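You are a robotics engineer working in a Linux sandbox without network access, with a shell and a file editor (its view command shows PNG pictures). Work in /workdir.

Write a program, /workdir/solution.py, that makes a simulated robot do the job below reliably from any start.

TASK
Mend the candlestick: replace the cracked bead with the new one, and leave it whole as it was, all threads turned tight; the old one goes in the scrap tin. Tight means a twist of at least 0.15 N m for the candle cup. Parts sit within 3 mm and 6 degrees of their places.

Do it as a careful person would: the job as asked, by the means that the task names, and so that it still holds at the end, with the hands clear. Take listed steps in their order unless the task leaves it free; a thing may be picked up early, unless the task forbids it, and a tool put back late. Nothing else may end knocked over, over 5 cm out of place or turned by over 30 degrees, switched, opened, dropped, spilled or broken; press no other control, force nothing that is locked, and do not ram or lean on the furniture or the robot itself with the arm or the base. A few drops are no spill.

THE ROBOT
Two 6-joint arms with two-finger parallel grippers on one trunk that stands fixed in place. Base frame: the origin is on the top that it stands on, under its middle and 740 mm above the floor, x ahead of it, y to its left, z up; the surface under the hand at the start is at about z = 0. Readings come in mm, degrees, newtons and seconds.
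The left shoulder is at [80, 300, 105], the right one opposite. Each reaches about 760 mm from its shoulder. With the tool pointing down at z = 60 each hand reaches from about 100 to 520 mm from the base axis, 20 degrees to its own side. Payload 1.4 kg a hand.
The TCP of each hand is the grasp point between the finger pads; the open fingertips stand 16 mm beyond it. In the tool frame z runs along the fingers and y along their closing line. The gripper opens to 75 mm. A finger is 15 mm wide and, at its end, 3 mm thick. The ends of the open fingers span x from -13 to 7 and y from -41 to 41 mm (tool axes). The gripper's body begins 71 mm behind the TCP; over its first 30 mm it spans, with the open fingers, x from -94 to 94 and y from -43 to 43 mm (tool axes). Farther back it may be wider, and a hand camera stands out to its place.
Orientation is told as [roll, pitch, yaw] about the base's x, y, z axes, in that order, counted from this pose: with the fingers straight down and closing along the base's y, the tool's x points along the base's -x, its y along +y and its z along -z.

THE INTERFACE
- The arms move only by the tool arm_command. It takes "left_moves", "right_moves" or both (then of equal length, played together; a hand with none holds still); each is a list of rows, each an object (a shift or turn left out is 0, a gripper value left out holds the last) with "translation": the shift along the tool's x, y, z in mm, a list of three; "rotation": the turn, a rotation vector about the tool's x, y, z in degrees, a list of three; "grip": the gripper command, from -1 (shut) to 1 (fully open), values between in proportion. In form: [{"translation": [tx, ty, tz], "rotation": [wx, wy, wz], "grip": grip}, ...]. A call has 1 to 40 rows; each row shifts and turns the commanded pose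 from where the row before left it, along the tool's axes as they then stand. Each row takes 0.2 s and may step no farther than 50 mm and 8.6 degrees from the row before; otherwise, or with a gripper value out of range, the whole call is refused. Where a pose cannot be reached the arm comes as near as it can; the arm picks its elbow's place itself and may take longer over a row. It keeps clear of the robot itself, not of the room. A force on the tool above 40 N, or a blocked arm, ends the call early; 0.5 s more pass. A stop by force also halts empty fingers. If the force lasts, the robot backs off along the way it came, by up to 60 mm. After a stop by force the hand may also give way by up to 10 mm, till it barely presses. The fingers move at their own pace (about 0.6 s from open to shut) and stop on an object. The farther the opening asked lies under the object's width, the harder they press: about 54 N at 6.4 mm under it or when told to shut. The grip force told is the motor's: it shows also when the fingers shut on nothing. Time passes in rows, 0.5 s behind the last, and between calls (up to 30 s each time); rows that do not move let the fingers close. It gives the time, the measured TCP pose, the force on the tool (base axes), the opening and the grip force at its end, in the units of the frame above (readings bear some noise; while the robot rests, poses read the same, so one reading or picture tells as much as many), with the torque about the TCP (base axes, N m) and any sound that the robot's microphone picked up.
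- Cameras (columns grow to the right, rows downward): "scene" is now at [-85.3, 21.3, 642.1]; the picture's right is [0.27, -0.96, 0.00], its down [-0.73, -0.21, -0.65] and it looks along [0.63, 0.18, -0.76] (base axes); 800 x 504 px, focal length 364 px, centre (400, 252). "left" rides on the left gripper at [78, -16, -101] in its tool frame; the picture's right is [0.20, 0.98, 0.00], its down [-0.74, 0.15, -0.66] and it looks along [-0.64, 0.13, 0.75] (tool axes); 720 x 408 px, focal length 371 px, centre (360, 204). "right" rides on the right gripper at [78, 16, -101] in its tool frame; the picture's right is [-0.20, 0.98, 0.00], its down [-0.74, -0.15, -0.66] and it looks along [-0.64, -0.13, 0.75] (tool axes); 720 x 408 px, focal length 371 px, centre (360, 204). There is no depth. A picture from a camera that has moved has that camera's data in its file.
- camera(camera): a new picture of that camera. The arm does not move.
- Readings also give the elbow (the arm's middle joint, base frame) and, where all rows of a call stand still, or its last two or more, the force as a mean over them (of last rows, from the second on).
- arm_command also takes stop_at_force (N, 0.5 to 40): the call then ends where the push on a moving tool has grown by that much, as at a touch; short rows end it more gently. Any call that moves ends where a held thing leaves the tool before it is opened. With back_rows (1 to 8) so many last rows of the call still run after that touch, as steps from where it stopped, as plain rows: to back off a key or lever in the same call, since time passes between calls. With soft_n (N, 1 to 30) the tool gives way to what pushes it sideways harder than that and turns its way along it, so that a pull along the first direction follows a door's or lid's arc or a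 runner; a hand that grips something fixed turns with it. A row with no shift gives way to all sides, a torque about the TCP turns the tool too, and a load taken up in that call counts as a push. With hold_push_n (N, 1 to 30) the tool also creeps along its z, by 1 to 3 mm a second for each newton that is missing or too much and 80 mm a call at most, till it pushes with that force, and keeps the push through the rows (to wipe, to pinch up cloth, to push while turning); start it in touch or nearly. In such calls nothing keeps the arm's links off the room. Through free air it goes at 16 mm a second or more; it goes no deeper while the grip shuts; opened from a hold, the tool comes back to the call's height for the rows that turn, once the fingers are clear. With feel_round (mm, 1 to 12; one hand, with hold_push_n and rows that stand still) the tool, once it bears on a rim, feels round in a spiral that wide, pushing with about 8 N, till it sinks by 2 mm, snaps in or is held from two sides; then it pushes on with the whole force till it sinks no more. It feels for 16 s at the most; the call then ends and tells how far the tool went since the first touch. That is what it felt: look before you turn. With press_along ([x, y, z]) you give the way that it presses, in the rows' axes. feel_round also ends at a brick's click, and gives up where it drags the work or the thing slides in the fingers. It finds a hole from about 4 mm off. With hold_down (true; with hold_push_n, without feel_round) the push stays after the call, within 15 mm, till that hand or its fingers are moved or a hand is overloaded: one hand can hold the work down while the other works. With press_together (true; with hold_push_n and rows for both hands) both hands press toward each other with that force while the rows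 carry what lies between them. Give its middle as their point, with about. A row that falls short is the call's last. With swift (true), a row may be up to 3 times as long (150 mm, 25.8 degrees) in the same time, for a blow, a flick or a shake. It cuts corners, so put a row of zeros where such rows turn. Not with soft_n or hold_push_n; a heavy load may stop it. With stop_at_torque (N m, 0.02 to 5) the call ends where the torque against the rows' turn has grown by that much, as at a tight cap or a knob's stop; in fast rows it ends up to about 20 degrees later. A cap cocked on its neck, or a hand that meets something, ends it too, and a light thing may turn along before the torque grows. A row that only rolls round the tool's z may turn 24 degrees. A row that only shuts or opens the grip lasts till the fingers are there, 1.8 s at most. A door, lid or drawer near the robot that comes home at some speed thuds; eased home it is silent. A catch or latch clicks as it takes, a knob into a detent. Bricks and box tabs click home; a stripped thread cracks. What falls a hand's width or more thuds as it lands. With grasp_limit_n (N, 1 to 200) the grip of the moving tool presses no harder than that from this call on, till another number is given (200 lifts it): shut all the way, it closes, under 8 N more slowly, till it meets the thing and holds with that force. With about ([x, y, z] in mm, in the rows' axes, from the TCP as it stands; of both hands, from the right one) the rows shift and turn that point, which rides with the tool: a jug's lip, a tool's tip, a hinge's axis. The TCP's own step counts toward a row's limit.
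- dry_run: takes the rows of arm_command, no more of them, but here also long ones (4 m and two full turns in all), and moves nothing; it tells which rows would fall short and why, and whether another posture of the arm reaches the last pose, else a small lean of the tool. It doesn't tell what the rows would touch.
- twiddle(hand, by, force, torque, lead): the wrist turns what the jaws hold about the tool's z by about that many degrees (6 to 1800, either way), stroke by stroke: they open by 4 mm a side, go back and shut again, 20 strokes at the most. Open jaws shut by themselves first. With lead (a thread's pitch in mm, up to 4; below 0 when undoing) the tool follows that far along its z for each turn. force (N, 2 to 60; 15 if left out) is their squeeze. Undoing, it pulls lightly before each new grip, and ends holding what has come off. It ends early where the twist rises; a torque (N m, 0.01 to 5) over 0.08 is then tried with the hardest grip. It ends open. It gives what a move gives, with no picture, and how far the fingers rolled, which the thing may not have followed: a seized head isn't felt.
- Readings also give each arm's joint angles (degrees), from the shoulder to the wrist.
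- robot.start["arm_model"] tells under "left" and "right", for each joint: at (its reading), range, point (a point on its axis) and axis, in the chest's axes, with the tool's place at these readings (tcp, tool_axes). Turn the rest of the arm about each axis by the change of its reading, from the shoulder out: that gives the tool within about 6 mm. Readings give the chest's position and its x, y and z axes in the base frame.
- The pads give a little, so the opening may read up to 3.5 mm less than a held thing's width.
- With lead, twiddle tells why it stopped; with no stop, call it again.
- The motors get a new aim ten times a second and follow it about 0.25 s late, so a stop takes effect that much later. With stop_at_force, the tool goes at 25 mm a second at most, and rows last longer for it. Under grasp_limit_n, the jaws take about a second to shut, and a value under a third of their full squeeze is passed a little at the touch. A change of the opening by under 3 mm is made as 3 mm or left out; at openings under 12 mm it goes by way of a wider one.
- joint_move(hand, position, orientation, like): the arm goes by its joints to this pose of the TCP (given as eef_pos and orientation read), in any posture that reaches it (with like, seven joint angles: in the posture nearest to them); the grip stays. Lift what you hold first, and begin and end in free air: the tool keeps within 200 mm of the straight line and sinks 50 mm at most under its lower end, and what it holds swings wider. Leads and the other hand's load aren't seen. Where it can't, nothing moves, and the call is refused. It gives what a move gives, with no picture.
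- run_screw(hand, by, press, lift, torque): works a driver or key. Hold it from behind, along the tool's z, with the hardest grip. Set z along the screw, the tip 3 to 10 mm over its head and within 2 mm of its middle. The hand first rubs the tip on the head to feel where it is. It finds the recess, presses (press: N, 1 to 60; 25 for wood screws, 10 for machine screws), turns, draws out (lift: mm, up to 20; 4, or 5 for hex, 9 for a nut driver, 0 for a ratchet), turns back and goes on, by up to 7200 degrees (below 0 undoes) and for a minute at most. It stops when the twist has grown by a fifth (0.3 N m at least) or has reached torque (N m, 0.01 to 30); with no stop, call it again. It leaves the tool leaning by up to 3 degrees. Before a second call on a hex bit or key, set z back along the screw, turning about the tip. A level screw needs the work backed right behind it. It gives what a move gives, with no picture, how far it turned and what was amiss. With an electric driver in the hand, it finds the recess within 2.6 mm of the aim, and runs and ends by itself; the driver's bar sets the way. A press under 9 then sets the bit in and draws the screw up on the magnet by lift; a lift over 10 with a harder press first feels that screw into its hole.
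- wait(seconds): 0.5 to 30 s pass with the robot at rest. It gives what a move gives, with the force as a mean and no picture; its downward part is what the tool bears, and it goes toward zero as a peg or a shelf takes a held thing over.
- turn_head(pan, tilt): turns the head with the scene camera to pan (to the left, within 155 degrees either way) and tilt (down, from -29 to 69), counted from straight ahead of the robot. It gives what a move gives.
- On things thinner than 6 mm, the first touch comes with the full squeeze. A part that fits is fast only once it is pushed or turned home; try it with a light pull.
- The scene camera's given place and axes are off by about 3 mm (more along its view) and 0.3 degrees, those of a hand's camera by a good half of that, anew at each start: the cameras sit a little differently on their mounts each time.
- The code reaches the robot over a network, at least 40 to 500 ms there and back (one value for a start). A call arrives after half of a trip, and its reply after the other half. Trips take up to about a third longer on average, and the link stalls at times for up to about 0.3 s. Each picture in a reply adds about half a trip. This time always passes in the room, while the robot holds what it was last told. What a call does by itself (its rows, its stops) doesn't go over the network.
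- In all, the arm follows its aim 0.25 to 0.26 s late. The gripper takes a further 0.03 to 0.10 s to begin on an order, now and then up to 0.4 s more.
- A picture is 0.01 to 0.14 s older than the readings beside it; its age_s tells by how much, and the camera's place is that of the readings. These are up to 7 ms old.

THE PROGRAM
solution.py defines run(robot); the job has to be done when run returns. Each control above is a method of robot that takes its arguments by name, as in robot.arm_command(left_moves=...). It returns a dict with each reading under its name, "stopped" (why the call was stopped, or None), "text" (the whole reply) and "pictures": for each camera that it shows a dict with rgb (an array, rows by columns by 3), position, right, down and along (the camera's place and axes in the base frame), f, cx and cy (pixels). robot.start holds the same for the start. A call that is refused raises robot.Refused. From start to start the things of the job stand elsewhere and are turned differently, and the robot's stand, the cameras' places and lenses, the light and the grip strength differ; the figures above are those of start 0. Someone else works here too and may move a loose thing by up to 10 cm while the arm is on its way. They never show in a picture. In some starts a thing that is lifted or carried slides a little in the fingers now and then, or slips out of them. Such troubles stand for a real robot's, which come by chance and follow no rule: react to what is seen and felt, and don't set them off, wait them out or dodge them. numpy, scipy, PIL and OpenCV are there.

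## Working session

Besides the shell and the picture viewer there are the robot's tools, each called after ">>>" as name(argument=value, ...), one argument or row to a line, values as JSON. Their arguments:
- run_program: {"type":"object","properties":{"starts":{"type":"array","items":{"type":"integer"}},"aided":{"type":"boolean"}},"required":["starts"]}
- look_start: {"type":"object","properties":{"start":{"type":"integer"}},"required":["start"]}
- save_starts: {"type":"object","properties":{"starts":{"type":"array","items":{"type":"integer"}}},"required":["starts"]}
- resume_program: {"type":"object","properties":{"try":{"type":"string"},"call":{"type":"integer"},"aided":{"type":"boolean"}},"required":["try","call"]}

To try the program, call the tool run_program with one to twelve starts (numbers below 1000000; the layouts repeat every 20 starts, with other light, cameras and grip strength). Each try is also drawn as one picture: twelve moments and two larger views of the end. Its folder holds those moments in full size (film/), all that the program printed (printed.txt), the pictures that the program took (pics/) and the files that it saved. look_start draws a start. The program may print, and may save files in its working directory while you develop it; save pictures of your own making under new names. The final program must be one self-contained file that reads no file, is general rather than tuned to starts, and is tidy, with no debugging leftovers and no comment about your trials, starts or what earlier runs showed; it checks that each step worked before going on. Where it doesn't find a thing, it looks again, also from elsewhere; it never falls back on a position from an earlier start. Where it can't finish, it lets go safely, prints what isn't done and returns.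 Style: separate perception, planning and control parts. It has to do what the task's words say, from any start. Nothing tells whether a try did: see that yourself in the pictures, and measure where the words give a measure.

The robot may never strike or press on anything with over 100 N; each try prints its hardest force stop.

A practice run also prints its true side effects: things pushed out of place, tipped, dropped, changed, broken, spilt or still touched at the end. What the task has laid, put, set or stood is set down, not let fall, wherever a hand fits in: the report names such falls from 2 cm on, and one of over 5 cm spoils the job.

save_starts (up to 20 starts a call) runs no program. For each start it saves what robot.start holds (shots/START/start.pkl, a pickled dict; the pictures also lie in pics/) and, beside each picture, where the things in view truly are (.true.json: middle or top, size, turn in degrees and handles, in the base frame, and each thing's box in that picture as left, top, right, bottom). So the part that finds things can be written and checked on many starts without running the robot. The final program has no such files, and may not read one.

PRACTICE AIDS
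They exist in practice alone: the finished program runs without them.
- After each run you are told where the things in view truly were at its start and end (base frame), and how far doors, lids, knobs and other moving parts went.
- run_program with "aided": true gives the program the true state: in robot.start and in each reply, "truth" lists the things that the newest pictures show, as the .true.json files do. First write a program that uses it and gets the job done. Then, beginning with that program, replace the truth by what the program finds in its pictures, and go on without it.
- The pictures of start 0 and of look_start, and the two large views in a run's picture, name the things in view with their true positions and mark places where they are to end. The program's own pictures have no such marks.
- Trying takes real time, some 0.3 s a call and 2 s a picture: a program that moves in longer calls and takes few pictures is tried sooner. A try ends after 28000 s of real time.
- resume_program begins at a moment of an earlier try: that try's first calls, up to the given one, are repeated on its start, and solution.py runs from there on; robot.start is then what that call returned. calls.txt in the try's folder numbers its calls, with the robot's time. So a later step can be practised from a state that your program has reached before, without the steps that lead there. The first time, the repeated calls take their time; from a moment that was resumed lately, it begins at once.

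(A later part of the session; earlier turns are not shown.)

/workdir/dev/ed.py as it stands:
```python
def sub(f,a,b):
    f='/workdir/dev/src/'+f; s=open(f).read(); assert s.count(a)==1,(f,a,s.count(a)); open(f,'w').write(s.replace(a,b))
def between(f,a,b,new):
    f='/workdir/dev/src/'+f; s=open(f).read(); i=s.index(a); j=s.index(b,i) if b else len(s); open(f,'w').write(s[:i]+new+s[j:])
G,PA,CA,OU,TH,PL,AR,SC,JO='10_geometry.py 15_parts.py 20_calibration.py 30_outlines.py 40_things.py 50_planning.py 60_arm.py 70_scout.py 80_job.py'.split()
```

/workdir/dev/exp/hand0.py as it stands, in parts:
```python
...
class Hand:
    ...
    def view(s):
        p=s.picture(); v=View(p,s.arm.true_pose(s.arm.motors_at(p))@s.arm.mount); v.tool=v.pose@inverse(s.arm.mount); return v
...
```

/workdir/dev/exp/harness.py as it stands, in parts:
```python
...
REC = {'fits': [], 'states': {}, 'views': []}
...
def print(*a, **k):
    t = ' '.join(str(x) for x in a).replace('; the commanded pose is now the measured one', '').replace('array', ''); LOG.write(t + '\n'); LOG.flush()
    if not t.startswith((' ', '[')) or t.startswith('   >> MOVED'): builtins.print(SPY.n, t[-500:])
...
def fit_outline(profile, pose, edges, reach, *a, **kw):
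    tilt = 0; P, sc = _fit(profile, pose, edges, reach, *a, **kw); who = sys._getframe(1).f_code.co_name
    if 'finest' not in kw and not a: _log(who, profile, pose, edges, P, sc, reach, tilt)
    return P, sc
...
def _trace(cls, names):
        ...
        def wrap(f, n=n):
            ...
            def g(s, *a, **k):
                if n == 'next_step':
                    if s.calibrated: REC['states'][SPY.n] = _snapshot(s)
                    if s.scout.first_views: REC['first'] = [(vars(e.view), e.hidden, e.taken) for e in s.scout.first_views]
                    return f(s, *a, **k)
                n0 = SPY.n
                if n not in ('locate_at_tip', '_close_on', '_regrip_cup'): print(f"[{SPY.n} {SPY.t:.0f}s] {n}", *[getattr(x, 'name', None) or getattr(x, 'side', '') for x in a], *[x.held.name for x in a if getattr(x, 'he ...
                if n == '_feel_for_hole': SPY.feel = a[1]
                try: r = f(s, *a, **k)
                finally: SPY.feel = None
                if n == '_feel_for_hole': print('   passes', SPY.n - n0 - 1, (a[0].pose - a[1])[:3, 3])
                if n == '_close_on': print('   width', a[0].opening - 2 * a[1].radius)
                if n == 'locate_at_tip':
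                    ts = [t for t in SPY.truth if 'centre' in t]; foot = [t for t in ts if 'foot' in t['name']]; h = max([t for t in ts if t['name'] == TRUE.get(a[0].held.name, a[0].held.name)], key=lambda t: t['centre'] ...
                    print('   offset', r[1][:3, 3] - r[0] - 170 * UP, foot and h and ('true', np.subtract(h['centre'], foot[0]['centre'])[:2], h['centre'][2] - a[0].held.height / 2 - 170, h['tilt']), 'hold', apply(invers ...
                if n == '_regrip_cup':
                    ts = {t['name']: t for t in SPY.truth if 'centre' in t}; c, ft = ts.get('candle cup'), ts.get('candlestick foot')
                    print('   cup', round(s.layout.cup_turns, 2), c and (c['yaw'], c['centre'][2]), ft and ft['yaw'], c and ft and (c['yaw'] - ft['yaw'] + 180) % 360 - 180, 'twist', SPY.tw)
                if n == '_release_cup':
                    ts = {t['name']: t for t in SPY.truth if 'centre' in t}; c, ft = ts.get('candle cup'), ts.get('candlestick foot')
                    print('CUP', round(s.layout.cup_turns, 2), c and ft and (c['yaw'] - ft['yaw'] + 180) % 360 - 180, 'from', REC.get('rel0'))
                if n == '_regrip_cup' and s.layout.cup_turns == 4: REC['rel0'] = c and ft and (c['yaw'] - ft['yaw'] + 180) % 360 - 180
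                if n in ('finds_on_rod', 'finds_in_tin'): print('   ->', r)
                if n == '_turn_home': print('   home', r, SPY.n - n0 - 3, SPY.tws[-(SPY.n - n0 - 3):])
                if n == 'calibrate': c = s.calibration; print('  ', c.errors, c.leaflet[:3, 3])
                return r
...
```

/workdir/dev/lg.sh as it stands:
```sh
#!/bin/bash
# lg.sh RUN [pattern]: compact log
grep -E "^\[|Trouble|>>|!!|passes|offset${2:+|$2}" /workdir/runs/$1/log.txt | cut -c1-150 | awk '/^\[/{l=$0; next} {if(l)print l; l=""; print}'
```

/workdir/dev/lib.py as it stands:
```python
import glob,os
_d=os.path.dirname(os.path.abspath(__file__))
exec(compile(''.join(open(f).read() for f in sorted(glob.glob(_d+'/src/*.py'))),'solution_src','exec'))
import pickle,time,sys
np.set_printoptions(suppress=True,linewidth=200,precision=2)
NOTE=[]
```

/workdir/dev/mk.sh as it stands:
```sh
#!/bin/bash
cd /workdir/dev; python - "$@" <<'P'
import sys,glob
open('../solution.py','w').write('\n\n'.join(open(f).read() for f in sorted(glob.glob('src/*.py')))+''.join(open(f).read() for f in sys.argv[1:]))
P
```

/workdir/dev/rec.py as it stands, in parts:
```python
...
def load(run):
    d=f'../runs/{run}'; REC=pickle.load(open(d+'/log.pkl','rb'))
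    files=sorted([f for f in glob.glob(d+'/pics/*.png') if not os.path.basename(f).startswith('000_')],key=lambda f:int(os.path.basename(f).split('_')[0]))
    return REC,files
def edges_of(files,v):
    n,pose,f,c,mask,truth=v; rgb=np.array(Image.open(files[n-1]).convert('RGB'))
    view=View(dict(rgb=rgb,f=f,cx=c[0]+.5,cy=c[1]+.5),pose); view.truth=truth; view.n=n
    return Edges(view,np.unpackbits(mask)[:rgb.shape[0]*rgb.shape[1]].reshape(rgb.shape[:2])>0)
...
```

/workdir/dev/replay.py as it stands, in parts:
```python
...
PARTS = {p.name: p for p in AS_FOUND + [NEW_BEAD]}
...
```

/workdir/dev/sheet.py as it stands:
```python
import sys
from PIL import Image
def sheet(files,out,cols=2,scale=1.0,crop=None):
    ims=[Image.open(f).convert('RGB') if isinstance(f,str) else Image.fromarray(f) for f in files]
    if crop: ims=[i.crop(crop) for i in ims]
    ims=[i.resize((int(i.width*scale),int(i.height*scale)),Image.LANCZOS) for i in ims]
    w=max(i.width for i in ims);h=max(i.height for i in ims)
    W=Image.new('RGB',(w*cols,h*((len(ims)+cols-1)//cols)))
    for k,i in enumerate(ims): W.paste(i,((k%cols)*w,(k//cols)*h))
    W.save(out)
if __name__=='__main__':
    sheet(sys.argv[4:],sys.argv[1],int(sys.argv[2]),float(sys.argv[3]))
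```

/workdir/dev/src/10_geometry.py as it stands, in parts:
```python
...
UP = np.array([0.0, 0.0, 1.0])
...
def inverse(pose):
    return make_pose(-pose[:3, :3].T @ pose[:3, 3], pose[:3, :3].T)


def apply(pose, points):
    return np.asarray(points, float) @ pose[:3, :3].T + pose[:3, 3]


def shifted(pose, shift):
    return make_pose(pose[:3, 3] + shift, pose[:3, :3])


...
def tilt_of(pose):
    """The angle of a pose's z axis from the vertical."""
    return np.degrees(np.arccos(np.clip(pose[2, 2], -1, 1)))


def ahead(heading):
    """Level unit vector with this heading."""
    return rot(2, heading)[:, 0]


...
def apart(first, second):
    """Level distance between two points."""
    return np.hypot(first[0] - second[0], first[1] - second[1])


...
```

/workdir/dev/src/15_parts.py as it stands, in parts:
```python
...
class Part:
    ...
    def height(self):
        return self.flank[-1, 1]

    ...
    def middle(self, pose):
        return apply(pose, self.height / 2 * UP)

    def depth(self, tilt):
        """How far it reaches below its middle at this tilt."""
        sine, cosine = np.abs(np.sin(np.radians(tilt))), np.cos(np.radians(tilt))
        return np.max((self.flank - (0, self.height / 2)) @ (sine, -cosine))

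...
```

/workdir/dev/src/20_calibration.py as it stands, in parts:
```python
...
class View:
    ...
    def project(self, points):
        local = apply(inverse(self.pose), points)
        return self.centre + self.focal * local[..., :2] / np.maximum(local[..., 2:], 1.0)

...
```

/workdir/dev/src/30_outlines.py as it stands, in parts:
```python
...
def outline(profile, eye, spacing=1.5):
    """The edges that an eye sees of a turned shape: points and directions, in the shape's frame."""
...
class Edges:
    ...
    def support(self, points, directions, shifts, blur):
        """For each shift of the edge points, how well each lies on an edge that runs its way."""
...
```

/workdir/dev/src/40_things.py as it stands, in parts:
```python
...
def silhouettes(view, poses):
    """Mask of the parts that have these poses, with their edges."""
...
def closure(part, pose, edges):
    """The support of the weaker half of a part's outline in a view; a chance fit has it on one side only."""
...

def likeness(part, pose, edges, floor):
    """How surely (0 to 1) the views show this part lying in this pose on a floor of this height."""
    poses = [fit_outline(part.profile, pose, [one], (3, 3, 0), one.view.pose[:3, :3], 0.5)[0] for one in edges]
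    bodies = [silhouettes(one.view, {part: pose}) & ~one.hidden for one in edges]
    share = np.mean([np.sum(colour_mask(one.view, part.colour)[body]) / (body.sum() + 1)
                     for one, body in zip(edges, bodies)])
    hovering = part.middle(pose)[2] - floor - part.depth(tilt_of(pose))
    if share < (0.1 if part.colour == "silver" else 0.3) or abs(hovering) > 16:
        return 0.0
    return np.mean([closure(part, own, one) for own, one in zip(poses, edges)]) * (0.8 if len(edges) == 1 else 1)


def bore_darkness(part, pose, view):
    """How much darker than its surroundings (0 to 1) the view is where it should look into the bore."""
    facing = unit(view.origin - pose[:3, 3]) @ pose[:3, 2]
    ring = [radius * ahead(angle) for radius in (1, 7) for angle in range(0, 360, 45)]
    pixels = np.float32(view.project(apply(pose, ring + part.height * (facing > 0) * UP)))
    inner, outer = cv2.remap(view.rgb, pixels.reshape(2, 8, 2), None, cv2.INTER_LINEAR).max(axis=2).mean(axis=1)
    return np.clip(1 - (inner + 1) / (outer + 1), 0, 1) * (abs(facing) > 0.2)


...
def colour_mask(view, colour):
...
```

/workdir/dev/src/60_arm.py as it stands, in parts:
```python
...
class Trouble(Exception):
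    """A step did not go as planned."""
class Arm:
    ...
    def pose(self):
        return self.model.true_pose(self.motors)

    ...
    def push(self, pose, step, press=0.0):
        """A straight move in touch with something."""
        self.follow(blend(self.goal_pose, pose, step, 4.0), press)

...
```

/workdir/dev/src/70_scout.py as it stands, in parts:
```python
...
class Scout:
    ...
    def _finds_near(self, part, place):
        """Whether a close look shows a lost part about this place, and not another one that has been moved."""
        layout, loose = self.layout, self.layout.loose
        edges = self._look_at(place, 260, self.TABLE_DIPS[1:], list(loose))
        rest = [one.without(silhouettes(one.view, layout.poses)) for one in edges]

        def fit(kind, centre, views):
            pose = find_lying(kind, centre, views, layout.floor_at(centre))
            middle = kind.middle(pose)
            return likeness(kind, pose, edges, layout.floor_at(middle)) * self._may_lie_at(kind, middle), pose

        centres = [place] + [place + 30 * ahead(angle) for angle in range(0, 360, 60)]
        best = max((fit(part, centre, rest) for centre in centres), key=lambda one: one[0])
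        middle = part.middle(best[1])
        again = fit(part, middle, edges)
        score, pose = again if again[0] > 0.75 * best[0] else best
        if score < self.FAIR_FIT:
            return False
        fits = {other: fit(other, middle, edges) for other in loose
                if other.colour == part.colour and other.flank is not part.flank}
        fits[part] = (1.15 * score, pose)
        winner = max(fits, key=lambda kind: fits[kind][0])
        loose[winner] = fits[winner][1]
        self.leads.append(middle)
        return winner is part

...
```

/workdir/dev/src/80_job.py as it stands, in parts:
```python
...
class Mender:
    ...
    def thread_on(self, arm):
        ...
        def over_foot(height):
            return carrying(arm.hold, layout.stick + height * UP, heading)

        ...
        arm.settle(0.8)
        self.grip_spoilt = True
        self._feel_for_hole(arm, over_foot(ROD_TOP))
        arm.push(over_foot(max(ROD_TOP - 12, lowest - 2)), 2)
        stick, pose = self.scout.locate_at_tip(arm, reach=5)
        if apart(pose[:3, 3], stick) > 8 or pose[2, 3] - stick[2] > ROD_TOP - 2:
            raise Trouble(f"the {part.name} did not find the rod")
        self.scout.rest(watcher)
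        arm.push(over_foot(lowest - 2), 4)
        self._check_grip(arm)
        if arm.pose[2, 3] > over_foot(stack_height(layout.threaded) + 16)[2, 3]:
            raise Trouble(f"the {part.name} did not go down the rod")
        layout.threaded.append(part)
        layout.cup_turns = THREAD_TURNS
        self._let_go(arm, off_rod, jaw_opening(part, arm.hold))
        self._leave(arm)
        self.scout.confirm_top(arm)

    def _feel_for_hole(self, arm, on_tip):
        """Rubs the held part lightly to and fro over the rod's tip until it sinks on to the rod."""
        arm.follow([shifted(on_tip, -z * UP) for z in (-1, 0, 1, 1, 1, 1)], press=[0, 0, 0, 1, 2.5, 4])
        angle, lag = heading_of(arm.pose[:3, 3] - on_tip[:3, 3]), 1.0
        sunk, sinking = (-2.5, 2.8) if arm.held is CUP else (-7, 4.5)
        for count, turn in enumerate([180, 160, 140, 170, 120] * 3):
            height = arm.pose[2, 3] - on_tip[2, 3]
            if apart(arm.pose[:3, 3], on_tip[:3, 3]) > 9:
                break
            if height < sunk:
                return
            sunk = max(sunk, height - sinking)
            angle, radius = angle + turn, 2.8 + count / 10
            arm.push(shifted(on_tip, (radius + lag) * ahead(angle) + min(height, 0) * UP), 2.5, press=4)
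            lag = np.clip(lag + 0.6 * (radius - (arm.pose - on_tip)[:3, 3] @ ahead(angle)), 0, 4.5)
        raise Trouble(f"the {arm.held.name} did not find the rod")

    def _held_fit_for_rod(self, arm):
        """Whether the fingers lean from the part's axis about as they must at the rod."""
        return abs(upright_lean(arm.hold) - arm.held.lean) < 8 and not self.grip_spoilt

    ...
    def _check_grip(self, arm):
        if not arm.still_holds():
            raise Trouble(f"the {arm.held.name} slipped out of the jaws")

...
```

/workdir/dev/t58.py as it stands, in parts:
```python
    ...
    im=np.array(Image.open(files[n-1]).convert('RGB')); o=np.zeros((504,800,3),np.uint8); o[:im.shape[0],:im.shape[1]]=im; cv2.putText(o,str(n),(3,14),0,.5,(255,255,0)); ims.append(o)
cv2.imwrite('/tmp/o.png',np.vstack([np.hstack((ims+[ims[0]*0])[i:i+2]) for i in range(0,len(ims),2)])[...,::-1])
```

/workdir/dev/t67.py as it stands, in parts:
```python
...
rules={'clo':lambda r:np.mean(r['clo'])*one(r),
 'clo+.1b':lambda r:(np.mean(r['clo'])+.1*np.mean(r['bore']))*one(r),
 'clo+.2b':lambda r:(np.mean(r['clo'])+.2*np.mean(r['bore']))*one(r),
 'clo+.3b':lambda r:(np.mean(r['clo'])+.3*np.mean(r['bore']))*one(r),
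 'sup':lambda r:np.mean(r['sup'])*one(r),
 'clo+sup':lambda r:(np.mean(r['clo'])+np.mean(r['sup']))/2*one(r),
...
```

```bash
cd /workdir/dev; cat rec.py | head -50; cat > t68.py <<'E'
from replay import *
# overlay of outline support for logged lying fits: RUN first-view-number ...
tiles=[]
for spec in sys.argv[1:]:
    run,n=spec.split(':'); REC,files=load(run)
    f=max([f for f in REC['fits'] if f['who'].startswith('lying baluster') and f['views'][0][0]==int(n)],key=lambda f:f['score'])
    part=PARTS[f['tilt']]
    for v in f['views']:
        e=edges_of(files,v); pose=fit_outline(part.profile, f['pose'], [e], (3, 3, 0), e.view.pose[:3, :3], 0.5)[0]
        pts,dirs=outline(part.profile, apply(inverse(pose), e.view.origin), 1.2); pts,dirs=apply(pose,pts),dirs@pose[:3,:3].T
        s=e.support(pts,dirs,np.zeros((1,3)),.8)[0]; px=e.view.project(pts); c=np.int32(px.mean(0)); K=4; H=48
        im=cv2.copyMakeBorder(e.view.rgb,H,H,H,H,0)[c[1]:c[1]+2*H,c[0]:c[0]+2*H]; im=cv2.resize(im,None,fx=K,fy=K,interpolation=cv2.INTER_CUBIC); im2=im.copy()
        for p,w in zip(px,s): cv2.circle(im2,tuple(np.int32((p-c+H+.5)*K)),1,(0,255,0) if w>.25 else (255,0,0),-1)
        tiles.append(np.vstack([im,im2]))
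cv2.imwrite('/tmp/o.png',np.hstack(tiles)[...,::-1])
E
./py t68.py 052_start63:115 052_start65:85
```

```text
from lib import *
from sheet import sheet
from PIL import Image
def load(run):
    d=f'../runs/{run}'; REC=pickle.load(open(d+'/log.pkl','rb'))
    files=sorted([f for f in glob.glob(d+'/pics/*.png') if not os.path.basename(f).startswith('000_')],key=lambda f:int(os.path.basename(f).split('_')[0]))
    return REC,files
def edges_of(files,v):
    n,pose,f,c,mask,truth=v; rgb=np.array(Image.open(files[n-1]).convert('RGB'))
    view=View(dict(rgb=rgb,f=f,cx=c[0]+.5,cy=c[1]+.5),pose); view.truth=truth; view.n=n
    return Edges(view,np.unpackbits(mask)[:rgb.shape[0]*rgb.shape[1]].reshape(rgb.shape[:2])>0)
def overlay(e,shapes,crop=None,zoom=1):
    im=e.view.rgb.copy(); im[e.hidden]=(im[e.hidden]*0.8+[0,0,40]).astype(np.uint8)
    im=cv2.resize(im,None,fx=zoom,fy=zoom,interpolation=cv2.INTER_CUBIC)
    for prof,P,col in shapes:
        pts,_=outline(prof,apply(inverse(P),e.view.origin),2.0)
        for p in (e.view.project(apply(P,pts))+.5)*zoom-.5:
            if np.abs(p).max()<5000: cv2.circle(im,tuple(int(round(x)) for x in p),0 if zoom<2 else 1,col,-1)
    if crop:
        c,w,h=crop; x,y=(e.view.project(c)*zoom).astype(int); im=cv2.copyMakeBorder(im,999,999,999,999,cv2.BORDER_CONSTANT)[y+999-h*zoom//2:y+999+h*zoom//2,x+999-w*zoom//2:x+999+w*zoom//2].copy()
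    cv2.putText(im,str(e.view.n),(3,14),0,.5,(255,255,0)); return im
```

View /tmp/o.png

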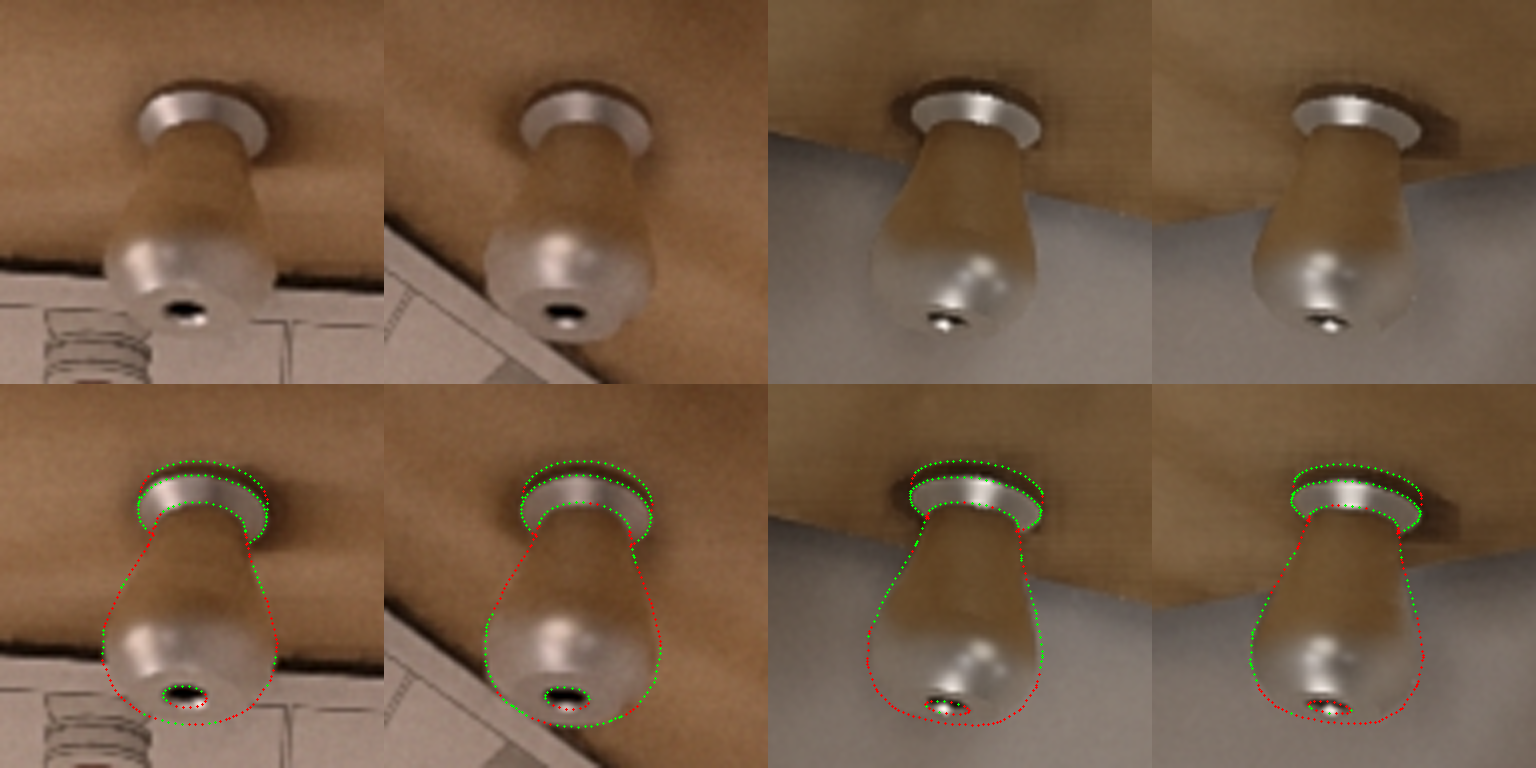

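```bash
cd /workdir/dev; cat >> t67.py <<'E'
print('-----')
O=[r for r in R if r['lab']=='other']
for k,f in rules.items():
    t=np.sort([f(r) for r in T]); 
    print(k,[(round(float(t[i]),3),sum(f(r)>=t[i]-1e-9 for r in N)) for i in (1,2,4,8,12)])
f=rules['clo+sup']
for r in sorted(N,key=f)[::-1][10:34]: print(round(f(r),2),r['run'],r['ns'],r['part'],round(r['tilt']),np.round(r['sup'],2),np.round(r['clo'],2),np.round(r['bore'],2),round(r['share'],2),round(r['hover']),r['mid'].round())
E
python t67.py | sed -n '/-----/,$p'
```

```text
-----
clo [(0.142, np.int64(27)), (0.161, np.int64(19)), (0.169, np.int64(17)), (0.18, np.int64(16)), (0.188, np.int64(16))]
clo+.1b [(0.169, np.int64(21)), (0.171, np.int64(19)), (0.18, np.int64(18)), (0.237, np.int64(9)), (0.255, np.int64(9))]
clo+.2b [(0.169, np.int64(27)), (0.171, np.int64(26)), (0.18, np.int64(24)), (0.243, np.int64(10)), (0.264, np.int64(10))]
clo+.3b [(0.169, np.int64(36)), (0.171, np.int64(32)), (0.18, np.int64(30)), (0.243, np.int64(16)), (0.264, np.int64(14))]
sup [(0.25, np.int64(51)), (0.254, np.int64(49)), (0.265, np.int64(42)), (0.279, np.int64(29)), (0.31, np.int64(20))]
clo+sup [(0.216, np.int64(23)), (0.226, np.int64(20)), (0.23, np.int64(18)), (0.243, np.int64(14)), (0.258, np.int64(13))]
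clo+sup+.3b [(0.255, np.int64(17)), (0.258, np.int64(17)), (0.267, np.int64(13)), (0.292, np.int64(12)), (0.296, np.int64(11))]
minclo+sup [(0.212, np.int64(17)), (0.215, np.int64(17)), (0.222, np.int64(17)), (0.229, np.int64(14)), (0.243, np.int64(12))]
0.29 052_start65 (292,) baluster 69 [0.39] [0.34] [0.] 0.17 0 [574. 252.  18.]
0.26 047_start53 (286,) drip pan 155 [0.37] [0.29] [0.] 0.88 0 [583. 268.  18.]
0.26 052_start65 (293,) baluster 94 [0.41] [0.24] [0.] 0.68 0 [509. 344.  15.]
0.25 047_start53 (276, 277) upper collar 80 [0.56 0.14] [ 0.38 -0.07] [0. 0.] 0.73 5 [495. 280.  20.]
0.24 047_start53 (243, 244) upper collar 80 [0.08 0.47] [0.05 0.36] [0.01 0.  ] 0.44 -10 [492. 326.   5.]
0.24 052_start65 (292,) drip pan 160 [0.35] [0.26] [0.08] 0.32 0 [574. 243.  16.]
0.24 047_start53 (91, 92) upper collar 80 [0.08 0.49] [0.02 0.38] [0. 0.] 0.44 -12 [485. 323.   3.]
0.24 052_start65 (293,) baluster 84 [0.45] [0.14] [0.] 0.67 0 [514. 344.  14.]
0.23 047_start53 (91, 92) upper collar 100 [0.07 0.46] [0.03 0.36] [0. 0.] 0.44 -12 [492. 326.   3.]
0.23 047_start53 (286,) upper collar 75 [0.4] [0.18] [0.] 0.91 0 [594. 247.  15.]
0.22 046_start48 (137,) drip pan 20 [0.35] [0.21] [0.] 0.75 0 [215. 168.  10.]
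0.22 046_start48 (131,) drip pan 20 [0.35] [0.21] [0.01] 0.74 0 [215. 168.  10.]
0.22 047_start48 (48, 49) candle cup 74 [0.22 0.36] [0.11 0.18] [0.04 0.  ] 0.26 -4 [289. 245.  14.]
0.21 045_start47 (191, 192) candle cup 180 [0.35 0.3 ] [0.15 0.05] [0.93 0.92] 0.18 6 [140.  82.  24.]
0.21 046_start49 (164, 165) candle cup 89 [0.19 0.47] [0.03 0.16] [0. 0.] 0.84 -11 [ 529. -280.    6.]
0.21 047_start53 (286,) candle cup 0 [0.36] [0.17] [0.] 0.81 0 [569. 257.  18.]
0.21 045_start45 (72, 73) new bead 0 [0.37 0.2 ] [ 0.28 -0.01] [0. 0.] 0.45 -15 [324. 294.  -1.]
0.21 047_start53 (278, 279) upper collar 80 [0.42 0.07] [0.33 0.01] [0. 0.] 0.44 -10 [497. 329.   5.]
0.2 052_start65 (293,) candle cup 84 [0.32] [0.19] [0.48] 0.73 0 [514. 331.  16.]
0.2 046_start49 (61, 62) upper collar 90 [0.22 0.45] [0.12 0.02] [0.22 0.  ] 0.24 -13 [265.  90.   1.]
0.2 047_start53 (276, 277) upper collar 0 [0.16 0.34] [0.06 0.23] [0. 0.] 0.64 -9 [513. 294.  -3.]
0.2 047_start53 (243, 244) upper collar 80 [0.16 0.33] [0.04 0.26] [0. 0.] 0.69 4 [429. 296.  18.]
0.2 052_start65 (292,) baluster 89 [0.35] [0.15] [0.] 0.62 0 [603. 225.  15.]
0.2 046_start49 (173, 174) upper collar 85 [0.47 0.16] [ 0.18 -0.02] [0. 0.] 0.89 -6 [ 543. -290.    8.]
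```

```bash
cd /workdir/dev; cat >> t67.py <<'E'
print('=====')
rules={f'{a}{b}{c}':(lambda r,a=a,b=b,c=c:(a(r['clo'])+np.mean(r['sup'])+b*np.mean(r['bore']))/2*(c if len(r['ns'])==1 else 1)) for a in (min,np.mean) for b in (.15,.3) for c in (.8,.7)}
for k,f in rules.items():
    t=np.sort([f(r) for r in T]); 
    print(k[-26:],[(round(float(t[i]),3),int(sum(f(r)>=t[i]-1e-9 for r in N))) for i in (1,2,4,8,12)],[int(sum(f(r)>=x for r in N)) for x in (.2,.22,.24)])
E
python t67.py | sed -n '/=====/,$p'; grep -n "FAIR_FIT\|FAINT_FIT\|GOOD_FIT" src/*.py
```

```text
=====
lt-in function min>0.150.8 [(0.239, 14), (0.256, 13), (0.266, 10), (0.278, 10), (0.285, 10)] [27, 20, 14]
lt-in function min>0.150.7 [(0.239, 11), (0.239, 11), (0.252, 11), (0.256, 10), (0.259, 9)] [21, 14, 11]
ilt-in function min>0.30.8 [(0.239, 19), (0.256, 17), (0.266, 12), (0.288, 11), (0.293, 10)] [27, 25, 19]
ilt-in function min>0.30.7 [(0.239, 13), (0.242, 13), (0.256, 12), (0.256, 12), (0.266, 10)] [23, 18, 13]
 at 0x7f17dc91b740>0.150.8 [(0.255, 14), (0.258, 14), (0.267, 12), (0.286, 11), (0.292, 10)] [37, 25, 18]
 at 0x7f17dc91b740>0.150.7 [(0.239, 15), (0.242, 13), (0.252, 12), (0.257, 11), (0.259, 10)] [31, 19, 15]
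n at 0x7f17dc91b740>0.30.8 [(0.255, 17), (0.258, 17), (0.267, 13), (0.292, 12), (0.296, 11)] [43, 31, 22]
n at 0x7f17dc91b740>0.30.7 [(0.242, 15), (0.252, 13), (0.256, 12), (0.258, 11), (0.266, 11)] [39, 24, 16]
src/70_scout.py:9:    GOOD_FIT, FAIR_FIT, FAINT_FIT = 0.23, 0.18, 0.15
src/70_scout.py:88:            if score > self.GOOD_FIT:
src/70_scout.py:98:        if score < self.GOOD_FIT:
src/70_scout.py:116:        if likeness(part, loose[part], edges, floor) < self.FAINT_FIT:
src/70_scout.py:128:        if score < self.GOOD_FIT:
src/70_scout.py:136:        if score < self.FAIR_FIT:
src/70_scout.py:139:        if score < self.FAINT_FIT:
src/70_scout.py:220:        if score < self.FAIR_FIT:
src/70_scout.py:248:            if score > self.GOOD_FIT:
```

```bash
cd /workdir/dev; cat rpall.sh; sed -n 60,80p replay.py; ls -la /tmp/rp* /tmp/cases.pkl; cat ed.py lib.py
```

```text
(OMP_NUM_THREADS=1 python replay.py half 0 > /tmp/r1 2>&1 &  OMP_NUM_THREADS=1 python replay.py half 1 > /tmp/r2 2>&1; wait); sort -n /tmp/r1 /tmp/r2 > /tmp/r; awk '{print $4,$2}' /tmp/r | sort | uniq -c | tr '\n' ';'; echo; grep -v " ok \| none " /tmp/r | cut -c1-150
    print(k,res[0],c['run'],c['how'][:4],part.name.replace(' ','_'),[v[0] for v in c['views']],res[1],*map(float,lib.NOTE),round(time.time()-t0),flush=True)
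if __name__=='__main__':
    if sys.argv[1]=='collect': collect()
    else:
        cases=pickle.load(open('/tmp/cases.pkl','rb'))
        ks=range(int(sys.argv[2]),len(cases),2) if sys.argv[1]=='half' else map(int,sys.argv[1:])
        for k in ks: one(k,cases[k])
-rw-r--r-- 1 agent agent 44578457 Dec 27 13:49 /tmp/cases.pkl
-rw-r--r-- 1 agent agent      891 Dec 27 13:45 /tmp/rp.out
def sub(f,a,b):
    f='/workdir/dev/src/'+f; s=open(f).read(); assert s.count(a)==1,(f,a,s.count(a)); open(f,'w').write(s.replace(a,b))
def between(f,a,b,new):
    f='/workdir/dev/src/'+f; s=open(f).read(); i=s.index(a); j=s.index(b,i) if b else len(s); open(f,'w').write(s[:i]+new+s[j:])
G,PA,CA,OU,TH,PL,AR,SC,JO='10_geometry.py 15_parts.py 20_calibration.py 30_outlines.py 40_things.py 50_planning.py 60_arm.py 70_scout.py 80_job.py'.split()
import glob,os
_d=os.path.dirname(os.path.abspath(__file__))
exec(compile(''.join(open(f).read() for f in sorted(glob.glob(_d+'/src/*.py'))),'solution_src','exec'))
import pickle,time,sys
np.set_printoptions(suppress=True,linewidth=200,precision=2)
NOTE=[]
```

```bash
cd /workdir/dev; cp /tmp/r /tmp/r_old; wc -l /tmp/r_old; awk '{s+=$NF} END {print s}' /tmp/r_old; cat > /tmp/e.py <<'E'
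from ed import *
between(TH,'def likeness(','def bore_darkness','''def likeness(part, pose, edges, floor):
    """How surely (0 to 1) the views show this part lying in this pose on a floor of this height."""
    bodies = [silhouettes(one.view, {part: pose}) & ~one.hidden for one in edges]
    share = np.mean([np.sum(colour_mask(one.view, part.colour)[body]) / (body.sum() + 1)
                     for one, body in zip(edges, bodies)])
    hovering = part.middle(pose)[2] - floor - part.depth(tilt_of(pose))
    if share < (0.1 if part.colour == "silver" else 0.3) or abs(hovering) > 16:
        return 0.0
    closures, supports = [], []
    for one in edges:
        own, support = fit_outline(part.profile, pose, [one], (3, 3, 0), one.view.pose[:3, :3], 0.5)
        closures.append(closure(part, own, one))
        supports.append(support + 0.15 * bore_darkness(part, own, one.view))
    return (min(closures) + np.mean(supports)) * (0.4 if len(edges) == 1 else 0.5)


''')
sub(SC,'edges, floor) < self.FAINT_FIT','edges, floor) < self.FAIR_FIT')
sub(SC,'''        if score < self.FAIR_FIT:
            return False''','''        if score < self.GOOD_FIT:
            return False''')
sub(SC,'0.75 * best[0]','0.8 * best[0]')
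sub(SC,'1.15 * score','1.12 * score')
E
PYTHONPATH=. python /tmp/e.py; (bash rpall.sh > /tmp/rp.out 2>&1 &) ; ./lg.sh 052_start60 | grep -n -A22 "thread_on left red bead" | cut -c1-220 | head -60
```

```text
279 /tmp/r_old
1255
30:[437 885s] thread_on left red bead
31-   offset [-3.3  1.8  7.7] ('true', ([-3.,  3.]), np.float64(8.0), 2) hold [3.2 0.2 7.3]
32-[447 903s] _feel_for_hole left  red bead
33-   passes 1 [  0.1   0.  -17.1]
34-   offset [ -0.2  -0.5 -10.9] ('true', ([0., 0.]), np.float64(-11.0), 3) hold [2.8 0.5 6.3]
35-[457 919s] take_from_table drip pan
36-   !! 471 945.0 stopped in row 6 (left hand): the held thing left the tool None twist -0.01 w 42.7 74.9 yaw -36.6
37-Trouble: stopped in row 6 (left hand): the held thing left the tool.
38-[503 1031s] thread_on left drip pan
39-   offset [-2.1  2.7  8.5] ('true', ([-2.,  4.]), np.float64(9.25), 1) hold [1.8 0.4 7.6]
40-[514 1049s] _feel_for_hole left  drip pan
41-   passes 0 [-2.   1.4 -8.8]
42-   offset [ -0.1  -0.1 -11.4] ('true', ([0., 0.]), np.float64(-10.75), 0) hold [1.6 0.8 7.3]
43-[535 1086s] thread_on left candle cup
44-   offset [-2.3  1.3  7.5] ('true', ([-3.,  1.]), np.float64(7.25), 1) hold [2.4 1.1 9. ]
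45-[544 1102s] _feel_for_hole left  candle cup
46-   passes 0 [-0.3  0.4 -5.1]
47-   offset [ 0.4 -0.4 -4.4] ('true', ([0., 0.]), np.float64(-4.75), 0) hold [2.1 1.2 9. ]
48-[558 1123s] _hold_foot 
49-   !! 632 1314.2 stopped in row 11 (left hand): the torque grew by the amount asked None twist -0.04 w 32.4 0.0 yaw -32.9
50-   >> foot 632 [301.0, 165.0, 85.0] [303.0, 166.0, 85.0] 0
```

```bash
cd /workdir/dev; grep -n -B14 -A16 ">> foot" ../runs/052_start60/log.txt | cut -c1-230 | head -70
```

```text
70-[279 558s] thread_on left new bead
71-   find_rod #[53] 0.51 at [303.5 149.4   0.8] d [ 0.   0.  -0.1] | candlestick foot err [-7.5 -0.6  0.8] t0 y-116.0
72-   find_rod #[54] 0.48 at [303.5 149.4   0.8] d [ 0.   0.  -0.1] | candlestick foot err [-7.5 -0.6  0.8] t0 y-116.0
73-   find_in_jaws #[54] 0.68 at [304.  150.  179.2] d [ 2.3 -0.7  0.9] | new bead err [-6.9 -2.1  0.2] t7 y-92.0
74-   find_in_jaws #[53] 0.53 at [304.  150.4 179. ] d [ 0.1  0.4 -0.2] | new bead err [-6.8 -1.7 -0. ] t7 y-92.0
75-   offset [0.5 0.8 8.4] ('true', ([0., 2.]), np.float64(9.0), 7) hold [-2.1  0.2  9.5]
76-[287 574s] _feel_for_hole left  new bead
77-   feel [ -3.7   1.  -10.1] goal [-0.  0.] [0.8, -1.8, 0.7] (([ -2.,   0., -11.]), 7, 1)
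78-   passes 0 [ -3.4   1.5 -10.1]
79-   find_rod #[55] 0.52 at [303.3 150.3  -3.6] d [ 0.   0.  -4.5] | candlestick foot err [-7.7  0.3 -3.6] t0 y-116.0
80-   find_rod #[56] 0.53 at [303.3 150.3  -3.6] d [ 0.   0.  -4.5] | candlestick foot err [-7.7  0.3 -3.6] t0 y-116.0
81-   find_in_jaws #[56] 0.69 at [302.7 148.9 157.7] d [-0.6  0.2 -0.5] | new bead err [-7.3 -0.  -0.3] t6 y-92.0
82-   find_in_jaws #[55] 0.55 at [302.8 149.2 157.7] d [0.  0.2 0. ] | new bead err [-7.3  0.2 -0.3] t6 y-92.0
83-   offset [-0.6 -1.2 -8.7] ('true', ([-1., -1.]), np.float64(-12.0), 6) hold [-4.8  0.3  6.4]
84:   >> foot 293 [310.0, 150.0, 85.0] [337.0, 143.0, 86.0] 2
85-Trouble: the new bead did not go down the rod.
86-[293 591s] recover
87:   >> foot 294 [337.0, 143.0, 86.0] [301.0, 165.0, 85.0] 0
88-   locate_stick #[57, 58] 0.45 at [292.3 164.3   4. ] d [-11.1  15.    4. ] | candlestick foot err [-8.7 -0.7  4. ] t0 y-113.0
89-[300 618s] park left new bead
90-   confirm_part #[59] 0.40 at [396.4 223.6   2. ] d [0.2 1.2 2. ] | new bead err [-12.6  -0.4   2. ] t0 y-89.0
91-[309 632s] take_from_table new bead
92-   lying new bead tilt 0 h 0 (1.8s) #[60, 61] 0.57 at [400.3 223.9   0.1] d [ 4.   0.3 -1.9] | new bead err [-8.7 -0.1  0.1] t0 y-89.0
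93-   confirm_part #[62] 0.50 at [400.2 223.2   0.5] d [-0.1 -0.7  0.4] | new bead err [-8.8 -0.8  0.5] t0 y-89.0
94-   width -1.3999999999999986
95-[320 652s] thread_on left new bead
96-   find_rod #[63] 0.47 at [293.9 163.8   0.6] d [ 0.   0.  -3.4] | candlestick foot err [-7.1 -1.2  0.6] t0 y-113.0
97-   find_rod #[64] 0.39 at [293.9 163.8   0.9] d [ 0.   0.  -3.1] | candlestick foot err [-7.1 -1.2  0.9] t0 y-113.0
98-   find_in_jaws #[64] 0.60 at [291.2 166.2 179.8] d [-0.5  0.9 -1.9] | new bead err [-7.8 -0.9  0.8] t1 y-135.0
99-   find_in_jaws #[63] 0.64 at [291.9 166.7 179.8] d [0.7 0.5 0. ] | new bead err [-7.1 -0.4  0.8] t1 y-135.0
100-   offset [-2.5  2.7  8.9] ('true', ([-2.,  2.]), np.float64(9.0), 1) hold [0.3 0.4 6.5]
101-[330 670s] _feel_for_hole left  new bead
102-   feel [-1.6  1.2 -8.4] goal [-0.  0.] [1.5, -0.3, 1.3] (([ 0.,  1., -8.]), 2, 0)
103-   passes 0 [-1.4  1.6 -8.4]
--
257-   cup 3.44 (40.0, 183.0) -113.0 153.0 twist 0.04
258-   cup 3.17 (-59.0, 183.0) -113.0 54.0 twist 0.04
259-   cup 2.89 (-158.0, 183.0) -113.0 -45.0 twist 0.04
260-   cup 2.61 (103.0, 182.0) -113.0 -144.0 twist 0.07
261-   cup 2.34 (2.0, 182.0) -113.0 115.0 twist 0.05
262-   cup 2.06 (-96.0, 182.0) -113.0 17.0 twist 0.04
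263-   cup 1.78 (165.0, 182.0) -113.0 -82.0 twist 0.04
264-   cup 1.5 (65.0, 181.0) -113.0 178.0 twist 0.03
265-   cup 1.23 (-33.0, 181.0) -113.0 80.0 twist 0.05
266-   cup 0.95 (-134.0, 181.0) -113.0 -21.0 twist 0.05
267-   cup 0.67 (126.0, 181.0) -113.0 -121.0 twist 0.04
268-   cup 0.4 (27.0, 180.0) -113.0 140.0 twist 0.05
269-   cup 0.12 (-73.0, 180.0) -113.0 40.0 twist 0.04
270-   !! 632 1314.2 stopped in row 11 (left hand): the torque grew by the amount asked None twist -0.04 w 32.4 0.0 yaw -32.9
271:   >> foot 632 [301.0, 165.0, 85.0] [303.0, 166.0, 85.0] 0
272-[633 1316s] _turn_home  
273-   cup -0.05 (-134.0, 180.0) -112.0 -22.0 twist -0.04
274-   home True 11 [0.19, 0.13, 0.26, 0.18, 0.1, 0.26, 0.2, 0.3, 0.37, 0.27, 0.3]
275-[647 1329s] _release_cup
276-CUP -0.17 -60.0 from -9.0
277-[654 1345s] inspect
278-   locate_stick #[127, 128] 0.32 at [296.3 165.6   0.3] d [1.8 1.7 0.3] | candlestick foot err [-6.7 -0.4  0.3] t0 y-112.0
279-[660 1358s] finds_in_tin
280-   box (110, 90, 28) [ 293.9 -134.     0. ] 99 (([-10.1,   2. ]), np.float64(-1.0))
281-   -> True
282-The candlestick is mended, and the cracked bead is in the scrap tin.
283-END 662 1357.6 130 cpu 98
```

```bash
cd /workdir/dev; cat > /tmp/e.py <<'E'
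from ed import *
sub(JO,'''        arm.push(over_foot(lowest - 2), 4)
        self._check_grip(arm)
''','''        self._carry_down(arm, over_foot(lowest - 2))
        self._check_grip(arm)
''')
between(JO,'        for count, turn in enumerate([180','    def _held_fit_for_rod','''        for count, turn in enumerate(itertools.cycle([180, 160, 140, 170, 120])):
            height, astray = arm.pose[2, 3] - on_tip[2, 3], apart(arm.pose[:3, 3], on_tip[:3, 3]) > 9
            if height < sunk and not astray:
                return
            if astray or count == 15:
                raise Trouble(f"the {arm.held.name} did not find the rod")
            sunk = max(sunk, height - sinking)
            angle, radius = angle + turn, 2.8 + count / 10
            arm.push(shifted(on_tip, (radius + lag) * ahead(angle) + min(height, 0) * UP), 2.5, press=4)
            lag = np.clip(lag + 0.6 * (radius - (arm.pose - on_tip)[:3, 3] @ ahead(angle)), 0, 4.5)

    def _carry_down(self, arm, seated, stage=22):
        """Takes the held part down the rod in stages, so that it is not forced if it jams."""
        stalls = 0
        while stalls < 2:
            height = arm.pose[2, 3] - seated[2, 3]
            arm.push(shifted(seated, max(height - stage, 0) * UP), 4, press=2.0 * stalls)
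            if height <= stage:
                return
            stalls += arm.pose[2, 3] - seated[2, 3] > height - stage / 2

''')
E
PYTHONPATH=. python /tmp/e.py; sed -n 120,175p exp/harness.py | cut -c1-260; cat mkr.sh exp/x_few.py
```

```text
                    print('   offset', r[1][:3, 3] - r[0] - 170 * UP, foot and h and ('true', np.subtract(h['centre'], foot[0]['centre'])[:2], h['centre'][2] - a[0].held.height / 2 - 170, h['tilt']), 'hold', apply(inverse(a[0].pose) @ r[1], a[0].held.grip_heig
                if n == '_regrip_cup':
                    ts = {t['name']: t for t in SPY.truth if 'centre' in t}; c, ft = ts.get('candle cup'), ts.get('candlestick foot')
                    print('   cup', round(s.layout.cup_turns, 2), c and (c['yaw'], c['centre'][2]), ft and ft['yaw'], c and ft and (c['yaw'] - ft['yaw'] + 180) % 360 - 180, 'twist', SPY.tw)
                if n == '_release_cup':
                    ts = {t['name']: t for t in SPY.truth if 'centre' in t}; c, ft = ts.get('candle cup'), ts.get('candlestick foot')
                    print('CUP', round(s.layout.cup_turns, 2), c and ft and (c['yaw'] - ft['yaw'] + 180) % 360 - 180, 'from', REC.get('rel0'))
                if n == '_regrip_cup' and s.layout.cup_turns == 4: REC['rel0'] = c and ft and (c['yaw'] - ft['yaw'] + 180) % 360 - 180
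                if n in ('finds_on_rod', 'finds_in_tin'): print('   ->', r)
                if n == '_turn_home': print('   home', r, SPY.n - n0 - 3, SPY.tws[-(SPY.n - n0 - 3):])
                if n == 'calibrate': c = s.calibration; print('  ', c.errors, c.leaflet[:3, 3])
                return r
            return g
        if hasattr(cls, n): setattr(cls, n, wrap(getattr(cls, n)))
_trace(Mender, [n for n in vars(Mender) if callable(getattr(Mender, n)) and n[0] != '_'] + ['_feel_for_hole', '_hold_foot', '_close_on', '_regrip_cup', '_release_cup', '_turn_home'])
_trace(Scout, ['calibrate', 'survey', '_search_stick', '_search_new_bead', 'find_on_table', 'finds_on_rod', 'finds_in_tin', 'locate_at_tip'])
def run(robot):
    global SPY, MENDER; SPY = Spy(robot); t0 = time.process_time()
    try:
        if RESUME:
            old = pickle.load(open(f'/workdir/runs/{RESUME[0]}/log.pkl', 'rb')); SPY.start = {**old['start'], **{k: v for k, v in robot.start.items() if k != 'pictures'}}; SPY.n = RESUME[1]
            REC['start'] = old['start']; MENDER = M = Mender(SPY)
            M.scout.calibration = Calibration({a.side: a.model for a in M.arms}, SPY.start['pictures']['scene'])
            for n, o in _holders(M).items(): vars(o).update(_rich(old['states'][RESUME[1]][n]))
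            M.scout.first_views = []
            for d, h, t in old.get('first', []): v = View.__new__(View); vars(v).update(d); M.scout.first_views.append(Edges(v, h, t))
            (RESUME[2] if len(RESUME) > 2 else Mender.mend)(M)
        else:
            REC['start'] = {k: v for k, v in robot.start.items()}; MENDER = Mender(SPY); MENDER.mend()
    except Exception: print('CRASH ' + traceback.format_exc()[-900:])
    print('END', SPY.n, SPY.t, SPY.pics, 'cpu', round(time.process_time() - t0)); pickle.dump(REC, open('log.pkl', 'wb'))
#!/bin/bash
# mkr.sh "('027_start3', 155)"  -> harness with resume
cd /workdir/dev; python - "$1" <<'P'
import sys
open('/tmp/h.py','w').write(open('exp/harness.py').read().replace('#RESUME#','RESUME = '+sys.argv[1]))
P
./mk.sh ${2:-} /tmp/h.py


def few(M, n):
    M.MOST_STEPS = n; M.mend()
```

```bash
cd /workdir/dev; sed -i "s/\['_feel_for_hole', '_hold_foot'/['_feel_for_hole', '_carry_down', '_hold_foot'/" exp/harness.py; python - <<'E'
s=open('exp/harness.py').read()
s=s.replace("                if n == '_close_on': print(","                if n == '_carry_down': print('   stages', SPY.n - n0, (a[0].pose - a[1])[:3, 3])\n                if n == '_close_on': print(")
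s=s.replace("not in ('locate_at_tip', '_close_on',","not in ('locate_at_tip', '_carry_down', '_close_on',")
open('exp/harness.py','w').write(s)
E
cat lg.sh; ./mkr.sh "('052_start60', 279, lambda M: few(M, 5))" exp/x_few.py
```

```text
#!/bin/bash
# lg.sh RUN [pattern]: compact log
grep -E "^\[|Trouble|>>|!!|passes|offset${2:+|$2}" /workdir/runs/$1/log.txt | cut -c1-150 | awk '/^\[/{l=$0; next} {if(l)print l; l=""; print}'
```

>>> resume_program(
  try="052_start60",
  call=279,
  aided=true,
)

```text
start 60: the program ran to its end; ended at 735 s after 94 calls; force stops 0; side effects: none; picture: runs/053_start60/film.png
truly, at the start (base frame, mm): candlestick foot middle [310.0, 150.0, 85.0], turned -117.0 degrees; new bead middle [328.0, 350.0, 22.0], turned -95.0 degrees; silver collar middle [310.0, 150.0, 70.0], turned -117.0 degrees; silver baluster middle [310.0, 150.0, 96.0], turned -117.0 degrees; silver collar middle [310.0, 150.0, 122.0], turned -117.0 degrees; drip pan middle [310.0, 150.0, 155.0], turned -117.0 degrees; candle cup middle [310.0, 150.0, 180.0], turned -117.0 degrees; cracked bead middle [310.0, 150.0, 50.0], turned -117.0 degrees; stick tin top [304.0, -136.0, 4.0], turned -80.0 degrees; black bead pad middle [328.0, 350.0, 4.0], turned -95.0 degrees; scrap tin middle [304.0, -136.0, 14.0], turned -80.0 degrees; candlestick leaflet middle [611.0, 62.0, 133.0], turned -85.0 degrees
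truly, at the end (base frame, mm): candlestick foot middle [301.0, 162.0, 85.0], turned -108.0 degrees; new bead middle [301.0, 162.0, 50.0], turned -136.0 degrees; silver collar middle [365.0, 535.0, 6.0], turned -63.0 degrees; silver baluster middle [416.0, 449.0, 20.0], turned -79.0 degrees; silver collar middle [271.0, 522.0, 6.0], turned -36.0 degrees; jasper bead middle [322.0, 461.0, 10.0], turned -51.0 degrees; drip pan middle [388.0, 4.0, 7.0], turned -126.0 degrees; candle cup middle [445.0, 276.0, 19.0], turned -96.0 degrees; cracked bead middle [297.0, -138.0, 18.0], turned -136.0 degrees; stick tin top [304.0, -136.0, 4.0], turned -80.0 degrees; black bead pad middle [328.0, 350.0, 4.0], turned -95.0 degrees; scrap tin middle [304.0, -136.0, 14.0], turned -80.0 degrees
297 Trouble: the new bead did not go down the rod.
373 Not done: the lower collar is not on the rod; the baluster is not on the rod; the upper collar is not on the rod; the red bead is not on the rod; the drip pan is not on the rod; the candle cup is not on the rod; the candle cup has not been turned tight.
373 END 373 735.4 19 cpu 8
```

```bash
cd /workdir/dev; grep -v "find_rod\|find_in_jaws" ../runs/053_start60/log.txt | cut -c1-170 | head -50
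```

```text
[279 0s] mend
[279 0s] thread_on left new bead
   offset [0.2 1.2 7.4] ('true', ([0., 2.]), np.float64(8.0), 7) hold [-2.   0.2  9.8]
[290 576s] _feel_for_hole left  new bead
   feel [ -2.9  -0.2 -10.1] goal [-0.  0.] [1.6, -1.0, 0.1] (([ -2.,  -1., -10.]), 6, 1)
   passes 0 [ -2.8   0.  -10.1]
   offset [-0.5 -1.4 -8.6] ('true', ([-1., -1.]), np.float64(-12.0), 6) hold [-5.5  0.4  7.3]
   >> foot 296 [311.0, 150.0, 85.0] [315.0, 149.0, 86.0] 1
   >> foot 297 [315.0, 149.0, 86.0] [317.0, 149.0, 86.0] 1
   stages 2 [ 5.9 -2.9 91.1]
Trouble: the new bead did not go down the rod.
[297 590s] recover
   >> foot 298 [317.0, 149.0, 86.0] [301.0, 162.0, 85.0] 0
   locate_stick #[5, 6] 0.46 at [291.9 161.6   4.2] d [-11.8  12.1   4.2] | candlestick foot err [-9.1 -0.4  4.2] t0 y-108.0
[304 614s] park left new bead
   confirm_part #[7] 0.43 at [396.5 224.4   1.8] d [0.3 2.  1.8] | new bead err [-12.5  -0.6   1.8] t0 y-88.0
[313 629s] take_from_table new bead
   lying new bead tilt 0 h 0 (1.0s) #[8, 9] 0.58 at [399.4 224.7   0.4] d [ 2.9  0.3 -1.3] | new bead err [-9.6 -0.3  0.4] t0 y-88.0
   confirm_part #[10] 0.49 at [399.2 223.8   1. ] d [-0.1 -0.9  0.6] | new bead err [-9.8 -1.2  1. ] t0 y-88.0
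   width -1.3999999999999986
[325 652s] thread_on left new bead
   offset [-1.8  2.1  9.6] ('true', ([-2.,  2.]), np.float64(10.0), 1) hold [-0.1  0.5  8.1]
[335 669s] _feel_for_hole left  new bead
   feel [-0.5  3.  -8.5] goal [-0.  0.] [1.1, -1.2, 0.2] (([ 0.,  1., -8.]), 1, 0)
   passes 0 [-0.8  2.5 -8.5]
   offset [ -0.4   0.4 -11.6] ('true', ([0., 1.]), np.float64(-13.0), 0) hold [-1.1  0.5  7. ]
   stages 5 [-0.4 -0.1 -1.4]
   confirm_stick #[15] 0.44 at [293.5 161.3   1.7] d [-0.1 -0.1 -2.5] | candlestick foot err [-7.5 -0.7  1.7] t0 y-108.0
[348 692s] take_from_table lower collar
   lying lower collar tilt 0 h 0 (0.6s) #[16, 17] 0.55 at [520.8 365.8  -1.9] d [ 0.4  0.8 -0.7] | silver collar err [-8.2 -1.2 -1.9] t0 y-93.0
   confirm_part #[18] 0.52 at [520.9 365.3  -1.4] d [ 0.1 -0.5  0.5] | silver collar err [-8.1 -1.7 -1.4] t0 y-93.0
   width -1.5
[362 715s] give_up
[363 719s] park left lower collar
   confirm_part #[19] 0.50 at [355.8 530.6   1.9] d [ 0.3 -0.3  1.9] | silver collar err [-9.2 -4.4  1.9] t0 y-63.0
Not done: the lower collar is not on the rod; the baluster is not on the rod; the upper collar is not on the rod; the red bead is not on the rod; the drip pan is not on t
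END 373 735.4 19 cpu 8
```

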